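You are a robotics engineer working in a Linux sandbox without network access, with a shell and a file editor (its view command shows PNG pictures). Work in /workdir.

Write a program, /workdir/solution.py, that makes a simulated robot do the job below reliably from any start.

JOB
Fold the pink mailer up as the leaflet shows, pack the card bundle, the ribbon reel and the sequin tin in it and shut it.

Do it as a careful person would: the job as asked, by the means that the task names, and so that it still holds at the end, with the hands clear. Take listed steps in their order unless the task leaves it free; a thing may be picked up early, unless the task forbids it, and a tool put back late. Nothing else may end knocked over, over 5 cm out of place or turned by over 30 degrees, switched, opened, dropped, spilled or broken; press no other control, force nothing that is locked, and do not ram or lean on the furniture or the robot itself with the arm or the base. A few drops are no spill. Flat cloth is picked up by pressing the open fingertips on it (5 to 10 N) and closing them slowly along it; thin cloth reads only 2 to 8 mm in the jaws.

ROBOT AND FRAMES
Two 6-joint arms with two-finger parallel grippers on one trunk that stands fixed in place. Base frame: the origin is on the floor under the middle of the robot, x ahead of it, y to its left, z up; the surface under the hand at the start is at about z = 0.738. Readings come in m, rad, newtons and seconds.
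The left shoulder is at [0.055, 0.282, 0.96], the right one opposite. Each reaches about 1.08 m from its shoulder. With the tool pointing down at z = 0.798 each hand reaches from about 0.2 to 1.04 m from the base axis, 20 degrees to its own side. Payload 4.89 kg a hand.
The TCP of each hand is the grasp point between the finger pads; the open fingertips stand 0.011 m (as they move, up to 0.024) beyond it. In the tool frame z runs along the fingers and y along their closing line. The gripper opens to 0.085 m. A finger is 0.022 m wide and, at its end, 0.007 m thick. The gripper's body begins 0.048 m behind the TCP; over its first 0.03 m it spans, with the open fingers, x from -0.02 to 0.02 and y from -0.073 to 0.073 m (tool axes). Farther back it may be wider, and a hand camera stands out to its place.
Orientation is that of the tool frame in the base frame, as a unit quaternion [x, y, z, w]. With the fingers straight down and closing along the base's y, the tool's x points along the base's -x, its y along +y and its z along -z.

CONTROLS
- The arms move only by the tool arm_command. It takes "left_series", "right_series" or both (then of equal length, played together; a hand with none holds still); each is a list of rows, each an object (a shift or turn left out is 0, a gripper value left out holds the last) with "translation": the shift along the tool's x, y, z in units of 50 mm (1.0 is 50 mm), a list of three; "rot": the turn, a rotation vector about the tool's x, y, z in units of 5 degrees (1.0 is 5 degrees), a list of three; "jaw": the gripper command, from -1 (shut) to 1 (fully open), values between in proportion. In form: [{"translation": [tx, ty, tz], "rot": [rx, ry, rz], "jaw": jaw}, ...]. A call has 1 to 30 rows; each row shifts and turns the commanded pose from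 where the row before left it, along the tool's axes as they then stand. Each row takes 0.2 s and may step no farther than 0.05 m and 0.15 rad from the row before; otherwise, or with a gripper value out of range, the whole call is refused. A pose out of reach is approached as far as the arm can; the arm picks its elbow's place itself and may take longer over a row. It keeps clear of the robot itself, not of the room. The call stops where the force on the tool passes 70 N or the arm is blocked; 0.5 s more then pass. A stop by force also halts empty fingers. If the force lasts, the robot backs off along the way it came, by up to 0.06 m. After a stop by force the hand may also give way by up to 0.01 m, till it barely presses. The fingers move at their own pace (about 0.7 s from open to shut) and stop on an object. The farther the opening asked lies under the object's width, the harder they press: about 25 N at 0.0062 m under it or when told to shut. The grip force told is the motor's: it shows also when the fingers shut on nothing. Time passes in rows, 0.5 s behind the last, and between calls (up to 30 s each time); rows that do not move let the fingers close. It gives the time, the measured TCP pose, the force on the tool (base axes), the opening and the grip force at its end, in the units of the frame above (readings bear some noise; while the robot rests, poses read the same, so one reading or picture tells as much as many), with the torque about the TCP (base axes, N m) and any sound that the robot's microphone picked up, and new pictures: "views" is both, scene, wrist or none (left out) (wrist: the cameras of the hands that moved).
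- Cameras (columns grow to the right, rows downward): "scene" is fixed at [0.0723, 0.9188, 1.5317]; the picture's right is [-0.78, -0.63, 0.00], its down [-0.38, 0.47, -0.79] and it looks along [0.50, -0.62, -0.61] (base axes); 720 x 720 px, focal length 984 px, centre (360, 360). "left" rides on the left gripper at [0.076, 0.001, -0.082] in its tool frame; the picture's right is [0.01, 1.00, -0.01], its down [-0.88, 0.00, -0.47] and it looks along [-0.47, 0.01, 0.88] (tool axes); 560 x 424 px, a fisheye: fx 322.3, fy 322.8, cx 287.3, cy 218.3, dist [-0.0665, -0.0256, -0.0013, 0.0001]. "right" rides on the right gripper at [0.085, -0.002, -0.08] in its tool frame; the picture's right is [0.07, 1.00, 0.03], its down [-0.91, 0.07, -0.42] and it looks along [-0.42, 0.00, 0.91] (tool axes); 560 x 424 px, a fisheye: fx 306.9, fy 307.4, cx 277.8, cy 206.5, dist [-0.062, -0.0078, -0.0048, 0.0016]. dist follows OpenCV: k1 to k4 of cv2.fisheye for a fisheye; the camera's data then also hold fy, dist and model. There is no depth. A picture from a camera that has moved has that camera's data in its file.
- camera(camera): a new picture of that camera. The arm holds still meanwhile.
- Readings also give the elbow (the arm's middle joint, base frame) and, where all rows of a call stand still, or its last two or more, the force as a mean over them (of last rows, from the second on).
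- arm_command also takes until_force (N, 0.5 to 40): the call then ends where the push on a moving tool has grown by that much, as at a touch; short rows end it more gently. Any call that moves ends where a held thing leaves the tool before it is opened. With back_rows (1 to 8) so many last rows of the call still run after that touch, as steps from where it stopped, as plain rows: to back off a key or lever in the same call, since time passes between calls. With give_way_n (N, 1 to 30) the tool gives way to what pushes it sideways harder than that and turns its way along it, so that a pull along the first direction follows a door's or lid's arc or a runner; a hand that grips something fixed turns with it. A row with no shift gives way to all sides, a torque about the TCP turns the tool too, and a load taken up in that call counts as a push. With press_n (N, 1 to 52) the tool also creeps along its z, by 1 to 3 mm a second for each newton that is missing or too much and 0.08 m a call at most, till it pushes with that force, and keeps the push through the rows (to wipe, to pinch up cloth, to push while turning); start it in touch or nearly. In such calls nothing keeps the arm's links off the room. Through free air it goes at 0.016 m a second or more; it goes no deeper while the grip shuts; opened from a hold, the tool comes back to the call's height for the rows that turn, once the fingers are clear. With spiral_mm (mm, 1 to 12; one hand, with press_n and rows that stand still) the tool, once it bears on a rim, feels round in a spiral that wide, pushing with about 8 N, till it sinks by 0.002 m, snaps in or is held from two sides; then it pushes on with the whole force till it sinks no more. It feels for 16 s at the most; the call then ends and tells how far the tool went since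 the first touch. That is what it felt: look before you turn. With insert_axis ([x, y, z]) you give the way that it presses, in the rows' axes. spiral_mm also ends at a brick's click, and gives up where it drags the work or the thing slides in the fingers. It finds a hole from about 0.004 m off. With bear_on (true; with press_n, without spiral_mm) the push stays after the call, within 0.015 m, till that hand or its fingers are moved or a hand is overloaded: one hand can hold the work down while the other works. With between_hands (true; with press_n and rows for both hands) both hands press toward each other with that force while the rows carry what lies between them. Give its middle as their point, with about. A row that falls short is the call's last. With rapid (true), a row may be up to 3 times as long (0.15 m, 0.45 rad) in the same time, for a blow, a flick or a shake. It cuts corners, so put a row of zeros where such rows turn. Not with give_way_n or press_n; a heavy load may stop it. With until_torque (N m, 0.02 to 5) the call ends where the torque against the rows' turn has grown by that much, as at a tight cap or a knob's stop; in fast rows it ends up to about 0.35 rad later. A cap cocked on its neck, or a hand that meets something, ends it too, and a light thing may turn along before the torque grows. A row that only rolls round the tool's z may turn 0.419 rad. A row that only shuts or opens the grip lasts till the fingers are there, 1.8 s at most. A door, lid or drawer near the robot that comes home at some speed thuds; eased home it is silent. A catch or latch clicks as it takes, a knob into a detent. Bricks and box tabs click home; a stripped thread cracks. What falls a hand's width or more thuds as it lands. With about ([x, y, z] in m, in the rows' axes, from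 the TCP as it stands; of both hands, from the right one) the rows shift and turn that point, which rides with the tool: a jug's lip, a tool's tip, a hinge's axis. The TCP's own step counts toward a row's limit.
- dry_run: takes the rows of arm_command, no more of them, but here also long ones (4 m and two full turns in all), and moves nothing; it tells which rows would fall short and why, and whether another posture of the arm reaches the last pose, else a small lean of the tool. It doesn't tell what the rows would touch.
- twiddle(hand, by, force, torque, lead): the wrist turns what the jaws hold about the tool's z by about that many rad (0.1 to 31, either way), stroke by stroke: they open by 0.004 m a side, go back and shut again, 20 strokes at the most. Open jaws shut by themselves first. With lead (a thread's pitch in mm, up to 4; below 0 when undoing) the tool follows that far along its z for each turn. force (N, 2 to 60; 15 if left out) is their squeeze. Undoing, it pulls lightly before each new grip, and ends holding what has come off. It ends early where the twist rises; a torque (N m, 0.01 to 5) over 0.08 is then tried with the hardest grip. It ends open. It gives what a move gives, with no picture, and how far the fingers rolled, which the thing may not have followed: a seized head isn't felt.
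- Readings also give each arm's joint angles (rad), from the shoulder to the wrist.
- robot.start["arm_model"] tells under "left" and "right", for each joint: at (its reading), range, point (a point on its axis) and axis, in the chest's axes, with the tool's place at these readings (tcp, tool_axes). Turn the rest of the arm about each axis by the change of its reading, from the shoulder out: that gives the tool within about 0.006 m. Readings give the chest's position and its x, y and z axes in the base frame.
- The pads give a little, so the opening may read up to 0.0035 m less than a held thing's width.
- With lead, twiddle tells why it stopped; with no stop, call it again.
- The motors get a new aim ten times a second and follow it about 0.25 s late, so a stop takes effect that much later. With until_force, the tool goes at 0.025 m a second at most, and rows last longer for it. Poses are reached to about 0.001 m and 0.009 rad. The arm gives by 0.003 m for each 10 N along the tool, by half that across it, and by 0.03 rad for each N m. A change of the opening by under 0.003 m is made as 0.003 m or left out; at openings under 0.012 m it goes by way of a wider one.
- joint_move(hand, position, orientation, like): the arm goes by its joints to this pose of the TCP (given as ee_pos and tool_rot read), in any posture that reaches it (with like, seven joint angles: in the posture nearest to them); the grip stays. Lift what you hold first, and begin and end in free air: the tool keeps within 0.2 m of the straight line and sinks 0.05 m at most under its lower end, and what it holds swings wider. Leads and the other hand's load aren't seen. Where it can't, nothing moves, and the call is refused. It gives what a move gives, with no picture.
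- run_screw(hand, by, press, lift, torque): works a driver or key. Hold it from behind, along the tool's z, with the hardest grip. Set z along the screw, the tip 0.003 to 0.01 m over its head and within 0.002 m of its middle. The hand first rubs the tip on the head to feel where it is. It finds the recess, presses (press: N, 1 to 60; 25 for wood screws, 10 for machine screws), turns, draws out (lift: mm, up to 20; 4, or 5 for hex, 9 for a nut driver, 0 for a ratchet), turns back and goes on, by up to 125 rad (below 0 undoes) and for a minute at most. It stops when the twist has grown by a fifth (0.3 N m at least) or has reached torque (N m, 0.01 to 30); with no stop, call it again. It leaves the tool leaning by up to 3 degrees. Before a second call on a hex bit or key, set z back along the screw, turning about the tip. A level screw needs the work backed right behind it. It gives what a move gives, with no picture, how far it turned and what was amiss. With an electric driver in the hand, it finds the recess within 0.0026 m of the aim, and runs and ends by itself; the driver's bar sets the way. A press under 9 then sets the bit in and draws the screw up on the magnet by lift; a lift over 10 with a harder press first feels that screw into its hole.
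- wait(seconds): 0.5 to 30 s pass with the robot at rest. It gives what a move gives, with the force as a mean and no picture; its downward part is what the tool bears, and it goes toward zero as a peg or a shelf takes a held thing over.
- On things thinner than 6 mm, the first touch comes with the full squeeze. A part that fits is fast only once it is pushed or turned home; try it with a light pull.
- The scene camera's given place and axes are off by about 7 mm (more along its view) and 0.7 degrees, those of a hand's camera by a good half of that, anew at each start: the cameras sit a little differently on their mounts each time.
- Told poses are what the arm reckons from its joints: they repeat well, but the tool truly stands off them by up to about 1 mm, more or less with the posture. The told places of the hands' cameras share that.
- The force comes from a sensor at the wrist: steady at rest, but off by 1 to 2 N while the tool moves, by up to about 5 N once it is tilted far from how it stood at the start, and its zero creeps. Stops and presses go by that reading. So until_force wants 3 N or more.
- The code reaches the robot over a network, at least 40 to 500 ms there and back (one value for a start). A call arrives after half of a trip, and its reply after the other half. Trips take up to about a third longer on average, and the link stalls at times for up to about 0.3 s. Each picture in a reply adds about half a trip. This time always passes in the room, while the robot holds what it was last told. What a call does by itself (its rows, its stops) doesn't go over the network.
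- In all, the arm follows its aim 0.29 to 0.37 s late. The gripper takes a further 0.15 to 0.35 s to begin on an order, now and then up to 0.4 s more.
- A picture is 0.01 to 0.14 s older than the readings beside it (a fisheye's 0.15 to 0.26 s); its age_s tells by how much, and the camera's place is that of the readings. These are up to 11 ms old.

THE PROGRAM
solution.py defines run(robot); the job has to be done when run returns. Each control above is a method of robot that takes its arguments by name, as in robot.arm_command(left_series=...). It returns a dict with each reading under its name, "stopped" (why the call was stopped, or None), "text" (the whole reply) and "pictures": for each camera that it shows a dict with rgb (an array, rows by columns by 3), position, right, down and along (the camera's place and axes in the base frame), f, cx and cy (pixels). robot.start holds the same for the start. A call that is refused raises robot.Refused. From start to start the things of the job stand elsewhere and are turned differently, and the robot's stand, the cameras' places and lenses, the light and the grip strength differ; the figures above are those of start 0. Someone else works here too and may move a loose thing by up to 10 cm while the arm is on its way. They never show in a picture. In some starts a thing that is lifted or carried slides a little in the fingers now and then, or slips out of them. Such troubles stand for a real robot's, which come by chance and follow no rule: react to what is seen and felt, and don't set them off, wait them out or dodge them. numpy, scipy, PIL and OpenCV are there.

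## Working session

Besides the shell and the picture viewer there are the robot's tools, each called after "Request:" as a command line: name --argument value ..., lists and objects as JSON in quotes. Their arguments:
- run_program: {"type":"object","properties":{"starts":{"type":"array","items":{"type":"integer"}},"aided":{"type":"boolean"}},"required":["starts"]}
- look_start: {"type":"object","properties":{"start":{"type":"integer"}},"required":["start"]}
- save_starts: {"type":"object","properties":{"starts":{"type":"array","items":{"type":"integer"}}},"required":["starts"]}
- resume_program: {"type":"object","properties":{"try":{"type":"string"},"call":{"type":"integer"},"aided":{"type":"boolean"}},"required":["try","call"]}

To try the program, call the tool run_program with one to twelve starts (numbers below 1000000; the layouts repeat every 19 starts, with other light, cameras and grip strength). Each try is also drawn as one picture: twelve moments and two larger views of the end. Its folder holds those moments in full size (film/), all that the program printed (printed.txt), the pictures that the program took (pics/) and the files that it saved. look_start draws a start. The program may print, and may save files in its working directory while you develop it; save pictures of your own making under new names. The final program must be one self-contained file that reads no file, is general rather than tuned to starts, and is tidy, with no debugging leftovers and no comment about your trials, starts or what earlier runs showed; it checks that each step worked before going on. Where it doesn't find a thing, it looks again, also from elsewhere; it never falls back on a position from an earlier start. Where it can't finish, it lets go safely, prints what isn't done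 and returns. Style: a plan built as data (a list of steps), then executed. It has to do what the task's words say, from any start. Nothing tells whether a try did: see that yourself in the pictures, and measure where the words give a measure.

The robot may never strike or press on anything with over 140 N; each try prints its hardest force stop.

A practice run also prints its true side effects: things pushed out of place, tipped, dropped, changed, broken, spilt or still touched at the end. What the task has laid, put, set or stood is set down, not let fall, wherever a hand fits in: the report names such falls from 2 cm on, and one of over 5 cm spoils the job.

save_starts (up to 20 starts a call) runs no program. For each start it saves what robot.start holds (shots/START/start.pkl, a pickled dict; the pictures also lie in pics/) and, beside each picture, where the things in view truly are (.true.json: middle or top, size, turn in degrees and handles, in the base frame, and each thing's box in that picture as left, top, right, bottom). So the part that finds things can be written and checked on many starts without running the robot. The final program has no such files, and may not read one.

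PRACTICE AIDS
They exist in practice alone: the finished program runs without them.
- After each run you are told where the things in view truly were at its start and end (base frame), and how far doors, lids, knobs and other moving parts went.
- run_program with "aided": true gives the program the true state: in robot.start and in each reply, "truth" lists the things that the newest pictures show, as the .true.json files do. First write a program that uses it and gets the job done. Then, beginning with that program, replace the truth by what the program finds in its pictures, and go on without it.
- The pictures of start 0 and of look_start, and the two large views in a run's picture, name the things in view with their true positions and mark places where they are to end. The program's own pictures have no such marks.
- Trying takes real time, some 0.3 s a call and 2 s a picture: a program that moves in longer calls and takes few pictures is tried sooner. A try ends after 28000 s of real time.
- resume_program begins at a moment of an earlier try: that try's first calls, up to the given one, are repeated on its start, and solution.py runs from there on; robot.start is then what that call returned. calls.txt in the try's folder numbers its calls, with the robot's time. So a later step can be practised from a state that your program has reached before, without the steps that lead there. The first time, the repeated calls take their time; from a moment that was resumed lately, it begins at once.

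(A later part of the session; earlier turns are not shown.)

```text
truly, parts that move: pink mailer back wall turns from 90 (shut) to 0 (open) degrees: -0 at the start, -0 to 134.9 on the way, 91 at the end; pink mailer left back ear turns from 90 (shut) to 0 (open) degrees: 0 at the start, -1 to 153 on the way, 89.5 at the end; pink mailer lid turns from 90 (shut) to 0 (open) degrees: -0 at the start, -8.2 to 91.2 on the way, 91.2 at the end; pink mailer right back ear turns from 90 (shut) to 0 (open) degrees: 0 at the start, -1 to 157.3 on the way, 89.5 at the end; pink mailer left outer wall turns from 90 (shut) to 0 (open) degrees: -0 at the start, -0 to 93 on the way, 89.6 at the end; pink mailer left lid wing turns from 90 (shut) to 0 (open) degrees: 0 at the start, -1.6 to 164.3 on the way, 97.1 at the end; pink mailer right lid wing turns from 90 (shut) to 0 (open) degrees: 0 at the start, -0.5 to 164 on the way, 96.6 at the end; pink mailer right outer wall turns from 90 (shut) to 0 (open) degrees: -0 at the start, -0 to 93.8 on the way, 89.6 at the end

start 57: the program ran to its end; ended at 550 s after 188 calls; force stops 1, the hardest at 84 N; side effects: none; picture: runs/059_start57/film.png
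truly, at the start (base frame, m): pink mailer middle [0.604, 0.19, 0.739], turned -88.0 degrees; card bundle middle [0.778, -0.031, 0.751], turned 53.0 degrees; pink mailer inside top [0.608, 0.19, 0.741], turned -88.0 degrees; ribbon reel middle [0.815, -0.127, 0.751], turned 34.0 degrees; sequin tin middle [0.805, -0.198, 0.752], turned -122.0 degrees; pink mailer left wall top middle [0.598, 0.358, 0.739], turned to 0.0 degrees (shut 90.0, open 0.0); pink mailer left outer wall middle [0.599, 0.323, 0.739], turned to 0.0 degrees (shut 90.0, open 0.0); pink mailer left inner wall middle [0.597, 0.392, 0.739], turned to 0.0 degrees (shut 90.0, open 0.0); pink mailer left front ear middle [0.506, 0.313, 0.739], turned to -0.0 degrees (shut 90.0, open 0.0); pink mailer left back ear middle [0.694, 0.32, 0.739], turned to 0.0 degrees (shut 90.0, open 0.0); pink mailer front wall middle [0.509, 0.186, 0.739], turned to 0.0 degrees (shut 90.0, open 0.0); pink mailer back wall middle [0.7, 0.193, 0.739], turned to -0.0 degrees (shut 90.0, open 0.0); pink mailer left lid wing middle [0.789, 0.31, 0.739], turned to 0.0 degrees (shut 90.0, open 0.0); mug middle [0.685, -0.416, 0.789], turned -142.0 degrees; pink mailer lid middle [0.793, 0.196, 0.739], turned to -0.0 degrees (shut 90.0, open 0.0); pink mailer right inner wall middle [0.611, -0.012, 0.739], turned to 0.0 degrees (shut 90.0, open 0.0)
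truly, at the end (base frame, m): pink mailer middle [0.52, 0.176, 0.802], turned -89.0 degrees; card bundle middle [0.778, -0.031, 0.751], turned 53.0 degrees; pink mailer inside top [0.522, 0.176, 0.798], turned -89.0 degrees; ribbon reel middle [0.815, -0.127, 0.751], turned 34.0 degrees; sequin tin middle [0.805, -0.198, 0.752], turned -122.0 degrees; pink mailer left front ear middle [0.544, 0.276, 0.849], turned to 88.4 degrees (shut 90.0, open 0.0); pink mailer right front ear middle [0.548, 0.077, 0.849], turned to 88.9 degrees (shut 90.0, open 0.0); pink mailer left inner wall middle [0.582, 0.354, 0.814], turned to 0.8 degrees (shut 90.0, open 0.0); pink mailer left wall top middle [0.56, 0.328, 0.81], turned to 0.7 degrees (shut 90.0, open 0.0); pink mailer right wall top middle [0.57, 0.03, 0.811], turned to 33.3 degrees (shut 90.0, open 0.0); pink mailer right inner wall middle [0.587, 0.057, 0.814], turned to 72.1 degrees (shut 90.0, open 0.0); pink mailer front wall middle [0.537, 0.176, 0.876], turned to 79.7 degrees (shut 90.0, open 0.0); pink mailer left outer wall middle [0.538, 0.302, 0.806], turned to 41.3 degrees (shut 90.0, open 0.0); pink mailer right outer wall middle [0.544, 0.052, 0.806], turned to 45.3 degrees (shut 90.0, open 0.0); pink mailer left back ear middle [0.56, 0.277, 0.767], turned to 86.8 degrees (shut 90.0, open 0.0); pink mailer right lid wing middle [0.659, 0.065, 0.739], turned to -0.0 degrees (shut 90.0, open 0.0)
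truly, parts that move: pink mailer left wall top turns from 90 (shut) to 0 (open) degrees: 0 at the start, 0 to 9.5 on the way, 0.7 at the end; pink mailer left outer wall turns from 90 (shut) to 0 (open) degrees: 0 at the start, 0 to 93.7 on the way, 41.3 at the end; pink mailer left inner wall turns from 90 (shut) to 0 (open) degrees: 0 at the start, 0 to 8 on the way, 0.8 at the end; pink mailer left front ear turns from 90 (shut) to 0 (open) degrees: -0 at the start, -0 to 153.9 on the way, 88.4 at the end; pink mailer left back ear turns from 90 (shut) to 0 (open) degrees: 0 at the start, -1.4 to 156.1 on the way, 86.8 at the end; pink mailer front wall turns from 90 (shut) to 0 (open) degrees: 0 at the start, 0 to 133.5 on the way, 79.7 at the end; pink mailer back wall turns from 90 (shut) to 0 (open) degrees: -0 at the start, -0 to 135.3 on the way, 81.2 at the end; pink mailer left lid wing turns from 90 (shut) to 0 (open) degrees: 0 at the start, -0.5 to 6.9 on the way, 1.4 at the end
Could not roll the right side wall over: the side wall's tabs did not click home
Could not roll the right side wall over: the mailer does not look as it should
Could not roll the right side wall over: the mailer does not look as it should

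start 58: the program ran to its end; ended at 691 s after 242 calls; force stops 0; side effects: none; picture: runs/059_start58/film.png
truly, at the start (base frame, m): pink mailer middle [0.638, 0.174, 0.732], turned -88.0 degrees; card bundle middle [0.943, -0.098, 0.745], turned 109.0 degrees; pink mailer inside top [0.642, 0.175, 0.734], turned -88.0 degrees; ribbon reel middle [0.853, -0.16, 0.745], turned -77.0 degrees; sequin tin middle [0.769, -0.195, 0.746], turned -14.0 degrees; pink mailer left wall top middle [0.631, 0.334, 0.732], turned to 0.0 degrees (shut 90.0, open 0.0); pink mailer left outer wall middle [0.633, 0.299, 0.732], turned to 0.0 degrees (shut 90.0, open 0.0); pink mailer left inner wall middle [0.63, 0.368, 0.732], turned to 0.0 degrees (shut 90.0, open 0.0); pink mailer left back ear middle [0.726, 0.296, 0.732], turned to 0.0 degrees (shut 90.0, open 0.0); pink mailer left front ear middle [0.54, 0.289, 0.732], turned to -0.0 degrees (shut 90.0, open 0.0); pink mailer back wall middle [0.732, 0.178, 0.732], turned to -0.0 degrees (shut 90.0, open 0.0); pink mailer left lid wing middle [0.821, 0.287, 0.732], turned to 0.0 degrees (shut 90.0, open 0.0); pink mailer front wall middle [0.544, 0.171, 0.732], turned to 0.0 degrees (shut 90.0, open 0.0); pink mailer lid middle [0.825, 0.182, 0.732], turned to -0.0 degrees (shut 90.0, open 0.0); pink mailer right inner wall middle [0.645, -0.019, 0.732], turned to 0.0 degrees (shut 90.0, open 0.0); mug middle [0.82, -0.369, 0.777], turned 90.0 degrees
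truly, at the end (base frame, m): pink mailer right wall top middle [0.653, 0.087, 0.795], turned to 91.6 degrees (shut 90.0, open 0.0); pink mailer left wall top middle [0.652, 0.268, 0.795], turned to 93.7 degrees (shut 90.0, open 0.0); pink mailer right lid wing middle [0.654, 0.098, 0.77], turned to 95.6 degrees (shut 90.0, open 0.0); pink mailer right outer wall middle [0.653, 0.084, 0.764], turned to 89.6 degrees (shut 90.0, open 0.0); pink mailer right inner wall middle [0.653, 0.091, 0.764], turned to 87.7 degrees (shut 90.0, open 0.0); pink mailer left lid wing middle [0.653, 0.257, 0.77], turned to 96.3 degrees (shut 90.0, open 0.0); pink mailer left outer wall middle [0.651, 0.271, 0.764], turned to 89.6 degrees (shut 90.0, open 0.0); pink mailer left inner wall middle [0.652, 0.264, 0.764], turned to 85.7 degrees (shut 90.0, open 0.0); pink mailer lid middle [0.653, 0.178, 0.793], turned to 91.0 degrees (shut 90.0, open 0.0); pink mailer front wall middle [0.589, 0.177, 0.763], turned to 89.2 degrees (shut 90.0, open 0.0); pink mailer back wall middle [0.715, 0.178, 0.764], turned to 91.2 degrees (shut 90.0, open 0.0); gift board middle [0.854, -0.129, 0.734], turned -66.0 degrees
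truly, parts that move: pink mailer left wall top turns from 90 (shut) to 0 (open) degrees: 0 at the start, 0 to 99.4 on the way, 93.7 at the end; pink mailer left outer wall turns from 90 (shut) to 0 (open) degrees: 0 at the start, 0 to 93.9 on the way, 89.6 at the end; pink mailer left inner wall turns from 90 (shut) to 0 (open) degrees: 0 at the start, 0 to 105.3 on the way, 85.7 at the end; pink mailer left back ear turns from 90 (shut) to 0 (open) degrees: 0 at the start, -1.4 to 157.7 on the way, 89.6 at the end; pink mailer left front ear turns from 90 (shut) to 0 (open) degrees: -0 at the start, -0 to 152.2 on the way, 89.5 at the end; pink mailer back wall turns from 90 (shut) to 0 (open) degrees: -0 at the start, -0 to 135.4 on the way, 91.2 at the end; pink mailer left lid wing turns from 90 (shut) to 0 (open) degrees: 0 at the start, -1.7 to 163.5 on the way, 96.3 at the end; pink mailer front wall turns from 90 (shut) to 0 (open) degrees: 0 at the start, 0 to 134.1 on the way, 89.2 at the end
Could not pack the card bundle: stopped in row 25 (right hand): the held thing left the tool; the commanded pose is now the measured one

start 64: the program ran to its end; ended at 680 s after 242 calls; force stops 0; side effects: none; picture: runs/059_start64/film.png
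truly, at the start (base frame, m): pink mailer middle [0.572, 0.375, 0.747], turned -79.0 degrees; card bundle middle [0.802, 0.029, 0.759], turned 18.0 degrees; pink mailer inside top [0.576, 0.375, 0.748], turned -79.0 degrees; ribbon reel middle [0.878, 0.078, 0.76], turned 160.0 degrees; sequin tin middle [0.944, 0.097, 0.759], turned 147.0 degrees; pink mailer front wall middle [0.478, 0.357, 0.747], turned to 0.0 degrees (shut 90.0, open 0.0); pink mailer left front ear middle [0.455, 0.484, 0.747], turned to -0.0 degrees (shut 90.0, open 0.0); pink mailer left outer wall middle [0.546, 0.511, 0.747], turned to 0.0 degrees (shut 90.0, open 0.0); pink mailer left wall top middle [0.539, 0.548, 0.747], turned to 0.0 degrees (shut 90.0, open 0.0); pink mailer right front ear middle [0.503, 0.23, 0.747], turned to -0.0 degrees (shut 90.0, open 0.0); pink mailer back wall middle [0.666, 0.392, 0.747], turned to -0.0 degrees (shut 90.0, open 0.0); pink mailer right inner wall middle [0.612, 0.165, 0.747], turned to 0.0 degrees (shut 90.0, open 0.0); pink mailer right outer wall middle [0.598, 0.238, 0.747], turned to 0.0 degrees (shut 90.0, open 0.0); pink mailer left inner wall middle [0.532, 0.584, 0.747], turned to 0.0 degrees (shut 90.0, open 0.0); pink mailer left back ear middle [0.641, 0.519, 0.747], turned to 0.0 degrees (shut 90.0, open 0.0); pink mailer right wall top middle [0.605, 0.201, 0.747], turned to 0.0 degrees (shut 90.0, open 0.0)
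truly, at the end (base frame, m): pink mailer middle [0.606, 0.398, 0.747], turned -87.0 degrees; card bundle middle [0.802, 0.029, 0.759], turned 18.0 degrees; pink mailer inside top [0.61, 0.398, 0.748], turned -87.0 degrees; ribbon reel middle [0.878, 0.078, 0.76], turned 160.0 degrees; sequin tin middle [0.944, 0.097, 0.759], turned 147.0 degrees; pink mailer right inner wall middle [0.613, 0.271, 0.829], turned to 74.7 degrees (shut 90.0, open 0.0); pink mailer right lid wing middle [0.717, 0.285, 0.868], turned to -0.0 degrees (shut 90.0, open 0.0); pink mailer left lid wing middle [0.704, 0.523, 0.868], turned to -1.3 degrees (shut 90.0, open 0.0); pink mailer right wall top middle [0.614, 0.249, 0.803], turned to 9.6 degrees (shut 90.0, open 0.0); pink mailer tuck flap middle [0.741, 0.405, 0.953], turned to -0.0 degrees (shut 90.0, open 0.0); pink mailer left inner wall middle [0.594, 0.606, 0.78], turned to 0.6 degrees (shut 90.0, open 0.0); pink mailer left front ear middle [0.558, 0.502, 0.784], turned to 78.9 degrees (shut 90.0, open 0.0); pink mailer right front ear middle [0.57, 0.29, 0.784], turned to 81.4 degrees (shut 90.0, open 0.0); pink mailer left back ear middle [0.647, 0.506, 0.787], turned to 81.9 degrees (shut 90.0, open 0.0); pink mailer left wall top middle [0.596, 0.571, 0.768], turned to 0.5 degrees (shut 90.0, open 0.0); pink mailer right outer wall middle [0.613, 0.272, 0.774], turned to 51.0 degrees (shut 90.0, open 0.0)
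truly, parts that move: pink mailer front wall turns from 90 (shut) to 0 (open) degrees: 0 at the start, 0 to 132.8 on the way, 78.1 at the end; pink mailer left front ear turns from 90 (shut) to 0 (open) degrees: -0 at the start, -0 to 150.7 on the way, 78.9 at the end; pink mailer left outer wall turns from 90 (shut) to 0 (open) degrees: 0 at the start, 0 to 93.2 on the way, 17.4 at the end; pink mailer left wall top turns from 90 (shut) to 0 (open) degrees: 0 at the start, 0 to 9.9 on the way, 0.5 at the end; pink mailer right front ear turns from 90 (shut) to 0 (open) degrees: -0 at the start, -0 to 156.8 on the way, 81.4 at the end; pink mailer back wall turns from 90 (shut) to 0 (open) degrees: -0 at the start, -0 to 135.2 on the way, 76.9 at the end; pink mailer right inner wall turns from 90 (shut) to 0 (open) degrees: 0 at the start, 0 to 125.3 on the way, 74.7 at the end; pink mailer right outer wall turns from 90 (shut) to 0 (open) degrees: 0 at the start, 0 to 93.5 on the way, 51 at the end
Could not raise the front wall: the front panel stands at only -0 degrees
Could not roll the right side wall over: the side wall's tabs did not click home
Could not roll the right side wall over: the side wall's tabs did not click home
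Could not roll the right side wall over: the side wall's tabs did not click home

start 66: the program ran to its end; ended at 737 s after 235 calls; force stops 0; side effects: none; picture: runs/059_start66/film.png
truly, at the start (base frame, m): pink mailer middle [0.516, 0.183, 0.75], turned -123.0 degrees; card bundle middle [0.715, -0.134, 0.764], turned -173.0 degrees; pink mailer inside top [0.52, 0.181, 0.752], turned -123.0 degrees; ribbon reel middle [0.633, -0.157, 0.763], turned -31.0 degrees; sequin tin middle [0.554, -0.205, 0.762], turned 148.0 degrees; gift board middle [0.654, -0.173, 0.752], turned -69.0 degrees; pink mailer left back ear middle [0.662, 0.238, 0.75], turned to 0.0 degrees (shut 90.0, open 0.0); spray bottle middle [0.6, -0.451, 0.883], turned -71.0 degrees; mug middle [0.752, -0.367, 0.794], turned 167.0 degrees; pink mailer left outer wall middle [0.592, 0.299, 0.75], turned to -0.0 degrees (shut 90.0, open 0.0); pink mailer left wall top middle [0.614, 0.331, 0.75], turned to 0.0 degrees (shut 90.0, open 0.0); pink mailer left inner wall middle [0.634, 0.363, 0.75], turned to 0.0 degrees (shut 90.0, open 0.0); pink mailer left lid wing middle [0.736, 0.18, 0.75], turned to 0.0 degrees (shut 90.0, open 0.0); pink mailer back wall middle [0.594, 0.132, 0.75], turned to -0.0 degrees (shut 90.0, open 0.0); pink mailer right lid wing middle [0.606, -0.017, 0.75], turned to 0.0 degrees (shut 90.0, open 0.0); pink mailer left front ear middle [0.509, 0.339, 0.75], turned to -0.0 degrees (shut 90.0, open 0.0)
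truly, at the end (base frame, m): pink mailer right wall top middle [0.597, 0.208, 0.82], turned to 92.4 degrees (shut 90.0, open 0.0); pink mailer left wall top middle [0.599, 0.409, 0.82], turned to 93.8 degrees (shut 90.0, open 0.0); pink mailer right lid wing middle [0.599, 0.22, 0.792], turned to 96.9 degrees (shut 90.0, open 0.0); pink mailer right outer wall middle [0.597, 0.205, 0.786], turned to 89.6 degrees (shut 90.0, open 0.0); pink mailer right inner wall middle [0.597, 0.212, 0.786], turned to 87.0 degrees (shut 90.0, open 0.0); pink mailer left lid wing middle [0.6, 0.398, 0.792], turned to 95.4 degrees (shut 90.0, open 0.0); pink mailer left outer wall middle [0.599, 0.412, 0.786], turned to 89.6 degrees (shut 90.0, open 0.0); pink mailer left inner wall middle [0.599, 0.405, 0.785], turned to 85.6 degrees (shut 90.0, open 0.0); pink mailer lid middle [0.599, 0.308, 0.818], turned to 91.3 degrees (shut 90.0, open 0.0); pink mailer front wall middle [0.54, 0.309, 0.785], turned to 89.3 degrees (shut 90.0, open 0.0); pink mailer back wall middle [0.656, 0.308, 0.785], turned to 91.1 degrees (shut 90.0, open 0.0); purple t-shirt middle [0.758, 0.682, 0.78], its own corners (two of the hem, then the upper outer ends) [[0.837, 0.694, 0.75], [0.766, 0.678, 0.75], [0.7, 0.775, 0.75], [0.82, 0.61, 0.75]], the middle of its top edge [0.673, 0.696, 0.754], 20% lying open; gift board middle [0.654, -0.173, 0.752], turned -69.0 degrees
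truly, parts that move: pink mailer left back ear turns from 90 (shut) to 0 (open) degrees: 0 at the start, -0.7 to 155.1 on the way, 89.5 at the end; pink mailer left outer wall turns from 90 (shut) to 0 (open) degrees: -0 at the start, -0 to 92.7 on the way, 89.6 at the end; pink mailer left wall top turns from 90 (shut) to 0 (open) degrees: 0 at the start, 0 to 99.4 on the way, 93.8 at the end; pink mailer left inner wall turns from 90 (shut) to 0 (open) degrees: 0 at the start, 0 to 101.5 on the way, 85.6 at the end; pink mailer left lid wing turns from 90 (shut) to 0 (open) degrees: 0 at the start, -2.1 to 161.8 on the way, 95.4 at the end; pink mailer back wall turns from 90 (shut) to 0 (open) degrees: -0 at the start, -0 to 134.8 on the way, 91.1 at the end; pink mailer right lid wing turns from 90 (shut) to 0 (open) degrees: 0 at the start, 0 to 164.9 on the way, 96.9 at the end; pink mailer left front ear turns from 90 (shut) to 0 (open) degrees: -0 at the start, -0 to 148.7 on the way, 89.5 at the end
```

```bash
cd /workdir; dev/r
```

```text
# 059_start51 (L13)  DONE t=717 real=994 call=241 lid=91 tuck=88 |box(1,-0,2) y-0 t0 card[4, -38, 11]t0 ribb[31, 44, 11]t0 sequ[-17, 36, 11]t0
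# 059_start52 (L14)  GAVE UP t=656 real=1116 call=244 F=78 B=72 Lfe=80 Lbe=77 Lo=15 Lw=-1 Rbe=81 Ro=20 Rt=32 Ri=74 |box(0,3,1) y-0 t0 
FAILED roll_side_wall(-1,) call=156 the side wall's tabs did not click home
FAILED roll_side_wall(-1,) call=200 the side wall's tabs did not click home
FAILED roll_side_wall(-1,) call=244 the side wall's tabs did not click home
# 059_start53 (L15)  DONE t=637 real=899 call=215 lid=91 tuck=88 |box(-0,1,2) y-0 t0 card[5, -36, 11]t0 ribb[32, 47, 11]t0 sequ[-18, 36, 12]t0
# 059_start54 (L16)  DONE t=755 real=1078 call=254 lid=91 tuck=88 |box(1,1,2) y-0 t0 card[4, -35, 12]t0 ribb[30, 43, 12]t0 sequ[-17, 35, 12]t0
# 059_start55 (L17)  GAVE UP t=612 real=883 call=222 F=78 B=73 Lbe=72 Lo=40 Rbe=82 Ro=44 Rt=15 Ri=73 |box(-0,1,3) y-0 t0 
FAILED roll_side_wall(-1,) call=146 the side wall's tabs did not click home
FAILED roll_side_wall(-1,) call=191 the side wall's tabs did not click home
FAILED roll_side_wall(-1,) call=222 stopped in row 3 (right hand): the force on the tool passed its limit at 72 N (the readings are from
# 059_start56 (L18)  DONE t=709 real=980 call=234 lid=91 tuck=88 |box(1,1,1) y0 t0 card[3, -38, 11]t0 ribb[32, 38, 12]t0 sequ[-17, 33, 12]t0
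# 059_start57 (L0)  GAVE UP t=550 real=812 call=188 F=80 Lo=41 Lw=1 Ro=45 Rt=33 Ri=72 |box(-68,8,65) y-8 t79 
FAILED roll_side_wall(-1,) call=130 the side wall's tabs did not click home
FAILED roll_side_wall(-1,) call=178 the mailer does not look as it should
FAILED roll_side_wall(-1,) call=188 the mailer does not look as it should
# 059_start58 (L1)  DONE t=691 real=970 call=242 lid=91 tuck=89 |box(-1,1,1) y1 t0 card[5, -34, 11]t0 ribb[34, 44, 11]t0 sequ[-13, 37, 12]t0
FAILED pack('card bundle',) call=160 stopped in row 25 (right hand): the held thing left the tool; the commanded pose is now the measured
# 059_start64 (L7)  GAVE UP t=679 real=933 call=242 F=78 B=71 Lfe=79 Lbe=82 Lo=17 Lw=-1 Rfe=81 Ro=51 Rt=10 Ri=75 |box(1,1,1) y-0 t0 
FAILED raise_front_wall() call=43 the front panel stands at only -0 degrees
FAILED roll_side_wall(-1,) call=156 the side wall's tabs did not click home
FAILED roll_side_wall(-1,) call=200 the side wall's tabs did not click home
FAILED roll_side_wall(-1,) call=242 the side wall's tabs did not click home
# 059_start66 (L9)  DONE t=736 real=998 call=235 lid=91 tuck=88 |box(1,0,0) y-1 t0 card[5, -34, 11]t0 ribb[31, 48, 10]t0 sequ[-25, 38, 10]t0
```

```bash
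cd /workdir; for s in 52 55 57 64; do d=$(ls -d runs/059_start$s); echo "# $s"; grep -E "^== roll" $d/log.txt | head -1 | cut -c1-120; grep -E "square_walls:(10|12|19)|roll_side_wa" $d/log.txt | grep -v "^==" | sed -n '2p;6,7p;10,17p' | sed -E 's/square_walls|roll_side_wa//' | cut -c1-110; done
```

```text
# 52
== roll_side_wall -1 t=360 call=113 F=77 B=63 Lfe=87 Lbe=89 Lo=49 Lt=1 Li=1 Rfe=89 Rbe=89 Ro=49 Rt=1 Ri=1 |box(1,1,1) y0
120 :10 l F(-1,1,5) e(1,-0,-12) o55.6; F=92 B=79 Lfe=88 Lo=46
127 :10 l F(-3,0,7) e(-1,0,-17) o43.2; B=74 |box(16,2,1) y-1 t0
128 :10 l F(-3,1,8) e(-1,1,-18) o31.3; |box(21,2,1) y-1 t0
131 :19 l F(1,-1,3) e(1,-1,-4) o29.2; F=89 LEFT-TOOL
132 :19 l F(1,-0,2) o28.9; F=85
133 :19 l F(1,1,3) o29.2; F=88
134 :16 r o58.3; 
135 :17 r F(-0,1,3) e(1,-0,2) o58.3; Rbe=100 Ro=90 Rt=63 Ri=14 |box(18,2,1) y-2 t0
136 :19 r F(1,13,30) e(1,6,21) o48.1; Lfe=85 Rbe=89 Rt=32 Ri=105 |box(17,-1,1) y-1 t0
137 :22 r F(-2,14,42) e(0,9,28) o39.2; Lo=42 Ri=111 |box(17,-3,1) y-1 t0
138 :23 r F(4,10,26) e(2,4,17) o64.8; Lfe=81 Lo=36 Rt=34 Ri=109 |box(13,-15,1) y1 t0
# 55
== roll_side_wall -1 t=329 call=103 F=77 B=63 Lfe=87 Lbe=90 Lo=49 Lt=1 Li=1 Lw=1 Rfe=90 Rbe=98 Ro=49 Rt=1 Ri=1 |box(1,1,
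110 :10 l F(-0,-1,8) e(-0,-0,-12) o56.0; F=92 B=80 Lo=40
117 :10 l F(-1,-1,9) e(0,0,-12) o56.8; 
118 :10 l F(-3,-0,10) e(-1,0,-11) o41.2; B=76 |box(12,1,3) y-0 t0
121 :19 l F(1,-1,4) e(-0,-0,-5) o30.5; Lfe=88
122 :19 l F(1,0,4) e(-0,0,-4) o29.7; F=89
123 :19 l F(1,0,3) e(-0,0,-3) o29.7; 
124 :16 r F(-2,-0,1) o58.5; 
125 :17 r F(-0,2,3) e(0,-0,2) o58.5; Rbe=100 Ro=90 Rt=64 Ri=14 |box(22,2,3) y-2 t0
126 :19 r F(-2,11,29) e(1,5,19) o49.6; F=87 Rbe=89 Rt=32 Ri=106 |box(21,-3,3) y-1 t0
127 :22 r F(3,14,22) e(1,5,14) o58.0; Lfe=81 Lo=35 Ri=109 |box(16,-14,3) y1 t0
128 :23 r F(3,8,25) e(2,4,15) o71.7; B=76 |box(15,-17,3) y2 t0
# 57
== roll_side_wall -1 t=278 call=87 F=77 B=66 Lfe=88 Lbe=89 Lo=50 Lt=1 Li=1 Rfe=91 Rbe=91 Ro=50 Rt=1 Ri=1 |box(1,1,2) y-0
94 :10 l F(-1,1,7) e(-0,0,-15) o56.3; F=92 |box(7,-0,2) y-0 t0
101 :10 l F(1,-0,9) e(1,-0,-23) o41.9; B=76
102 :10 l F(4,-0,10) e(2,-0,-22) o30.4; |box(17,-1,2) y-2 t0
105 :19 l F(1,-0,2) e(-2,0,-6) o28.4; B=74 |box(12,-0,2) y-1 t0 LEFT-TOOL
106 :19 l o27.2; F=90 |box(8,-0,2) y-0 t0
107 :19 l F(0,0,4) o27.5; F=92 B=71
108 :16 r o58.3; 
109 :17 r F(-1,-1,4) e(-1,-0,2) o58.3; Rbe=99 Ro=90 Rt=55 Ri=24
110 :19 r F(-2,13,38) e(0,8,21) o49.7; Rbe=89 Rt=22 Ri=106 |box(8,-2,2) y1 t0
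111 :22 r F(3,13,31) e(2,7,18) o58.0; F=89 Lfe=85 Lbe=82 Lo=42 |box(7,-13,2) y1 t0
112 :23 r F(2,4,30) e(3,3,15) o70.4; F=78 B=73 Lbe=75 Lo=40 Rt=24 |box(6,-20,2) y-0 t0
# 64
== roll_side_wall -1 t=369 call=111 F=77 B=64 Lfe=86 Lbe=90 Lo=49 Lt=1 Li=1 Rfe=90 Rbe=98 Ro=50 Rt=1 Ri=1 |box(1,0,1) y0
118 :10 l F(-1,-2,5) e(0,0,-14) o53.5; Lfe=88 |box(5,1,1) y-1 t0 LEFT-TOOL
125 :10 l F(-1,-2,4) e(-0,-0,-17) o57.1; B=82 |box(16,0,1) y-2 t0 LEFT-TOOL
126 :10 l F(0,-2,3) e(1,-0,-21) o57.8; B=73 |box(19,-0,1) y-2 t0
129 :12 l F(1,-3,18) o30.0; 
130 :19 l F(3,-1,7) e(-0,0,-5) o29.7; 
131 :19 l F(1,-1,3) e(-1,-0,-5) o28.4; |box(16,0,1) y-1 t0 LEFT-TOOL
132 :19 l F(1,-1,2) o28.1; F=86
133 :19 l F(1,-2,4) o28.1; F=88
134 :16 r F(1,-3,-1) o58.1; 
135 :17 r F(0,-1,3) o58.4; F=90 Rbe=100 Ro=90 Rt=62 Ri=16 |box(13,1,1) y-1 t0
136 :19 r F(-3,6,34) e(-0,5,21) o45.9; Lfe=86 Rbe=89 Rt=28 Ri=109 |box(12,-2,1) y-1 t0
```

```bash
cd /workdir && for s in 52 55 57 64 58 53 56; do d=$(ls -d runs/059_start$s); echo "# $s"; grep -E "square_walls" $d/log.txt | sed -n '3,12p' | sed -E 's/square_walls//; s/^[0-9]+ //; s/e\(-?[0-9]+,-?[0-9]+,/e(/; s/ y-?[0-9] t0//' | tr '\n' ' ' | cut -c1-620; echo; done
```

```text
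# 52
:8 l F(-0,-1,7) e(-16) o86.4; F=78 B=66 :10 l F(-1,1,6) e(-16) o70.7; F=90 B=78 :10 l F(-1,1,5) e(-12) o55.6; F=92 B=79 Lfe=88 Lo=46 :6 l e(-3) o54.8; F=78 B=75 Lfe=87 :7 l o85.3;  :8 l F(0,0,7) e(-17) o86.7; F=80 B=78 :10 l F(-1,-1,10) e(-17) o71.6; F=91 B=87 lid=-2 Lo=44 :10 l F(-0,-1,4) e(-14) o54.8; B=85 |box(6,2,1) LEFT-TOOL :10 l F(-3,-1,10) e(-15) o55.6; Lfe=88 :10 l F(-3,0,7) e(-17) o43.2; B=74 |box(16,2,1) 

# 55
:8 l F(-0,-1,7) e(-13) o86.5; B=65 Rbe=92 :10 l F(-0,-1,6) e(-13) o70.0; F=89 B=76 Lo=47 :10 l F(-0,-1,8) e(-12) o56.0; F=92 B=80 Lo=40 :6 l e(-2) o54.3; F=78 B=76 :7 l o85.1;  :8 l F(0,0,8) e(-15) o86.8; F=81 B=78 :10 l F(-0,-0,5) e(-13) o71.7; F=87 B=82 Lw=-1 LEFT-TOOL :10 l F(-0,-1,6) e(-14) o72.5; F=90 :10 l F(1,-0,5) e(-12) o56.3; F=92 B=84 Lo=38 |box(6,1,3) LEFT-TOOL :10 l F(-1,-1,9) e(-12) o56.8;  

# 57
:8 l F(-0,-0,6) e(-16) o86.8; F=80 B=70 :10 l F(-0,-0,4) e(-17) o71.6; F=90 B=81 :10 l F(-1,1,7) e(-15) o56.3; F=92 |box(7,-0,2) :6 l e(-2) o54.4; F=78 B=76 :7 l o85.1;  :8 l F(-0,0,7) e(-19) o86.8; F=84 B=80 :10 l F(-1,1,4) e(-17) o68.4; F=92 B=86 Lo=48 |box(11,-0,2) LEFT-TOOL :10 l F(-1,-1,6) e(-20) o72.4;  :10 l F(-4,0,8) e(-24) o57.2; |box(21,-1,2) :10 l F(1,-0,9) e(-23) o41.9; B=76 

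# 64
:8 l F(-1,-1,7) e(-17) o86.5; F=80 B=68 Rbe=92 :10 l F(-2,-1,7) e(-18) o71.6; F=91 B=79 Lo=46 :10 l F(-1,-2,5) e(-14) o53.5; Lfe=88 |box(5,1,1) LEFT-TOOL :10 l F(-1,-1,6) e(-11) o54.8; F=88 B=76 :6 l e(-2) o54.1; F=78 Lfe=86 :7 l F(-0,-2,0) o85.1;  :8 l F(-1,-1,9) e(-18) o86.8; F=82 B=78 :10 l F(-0,-1,5) e(-17) o69.6; F=91 B=85 lid=-1 Lfe=88 Lo=45 |box(7,0,1) LEFT-TOOL :10 l F(-2,-3,8) e(-19) o70.0; B=86 :10 l F(-1,-2,4) e(-17) o57.1; B=82 |box(16,0,1) LEFT-TOOL 

# 58
:8 l F(-1,-0,6) e(-16) o86.4; F=80 B=70 :10 l F(-0,0,5) e(-18) o72.5; F=88 B=82 Lo=48 :10 l F(-1,1,7) e(-18) o57.1; F=92 B=89 lid=-4 Lfe=88 :6 l e(-4) o54.5; F=79 B=76 lid=-1 :7 l o85.2;  :8 l F(-1,-1,7) e(-17) o86.4; F=83 B=80 :10 l F(-1,-0,8) e(-15) o71.3; F=90 B=87 lid=-3 Lw=-2 :10 l F(-0,0,10) e(-13) o53.3; F=91 B=92 lid=-9 :10 l F(2,-1,10) e(-11) o40.3; F=82 :10 l F(-1,0,9) e(-14) o28.1; F=84 lid=-6 

# 53
:8 l F(-0,-0,8) e(-15) o86.5; B=66 :10 l F(-0,1,6) e(-15) o72.5; F=87 B=75 Lfe=87 Lo=42 :10 l F(-0,0,6) e(-16) o56.8; F=91 B=84 :6 l e(-2) o54.0; F=78 B=75 :7 l o84.8;  :8 l F(-0,1,8) e(-16) o86.7; F=80 B=77 :10 l F(-1,0,8) e(-17) o72.5; F=91 B=85 :10 l F(-2,-2,8) e(-13) o57.3;  :10 l F(-0,1,3) e(-9) o40.8; B=80 |box(2,1,2) LEFT-TOOL :10 l F(-0,-0,6) e(-11) o39.5; F=89 

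# 56
:8 l F(0,1,8) e(-16) o87.1; F=75 B=64 :10 l F(0,1,6) e(-20) o74.4; F=89 B=77 Lo=45 :10 l F(-0,-2,6) e(-18) o58.3; F=90 B=82 Lfe=86 Lo=35 :6 l e(-3) o54.2; F=73 B=75 Lfe=84 Lo=37 LEFT-TOOL :6 l o54.2;  :7 l o85.3;  :8 l F(1,0,8) e(-17) o87.7; F=77 B=78 :10 l F(-0,1,11) e(-17) o74.4; F=87 B=86 lid=-5 Lw=-2 :10 l F(0,2,10) e(-18) o58.9; F=89 B=90 :10 l F(0,-1,9) e(-18) o44.0; Lfe=86 
```

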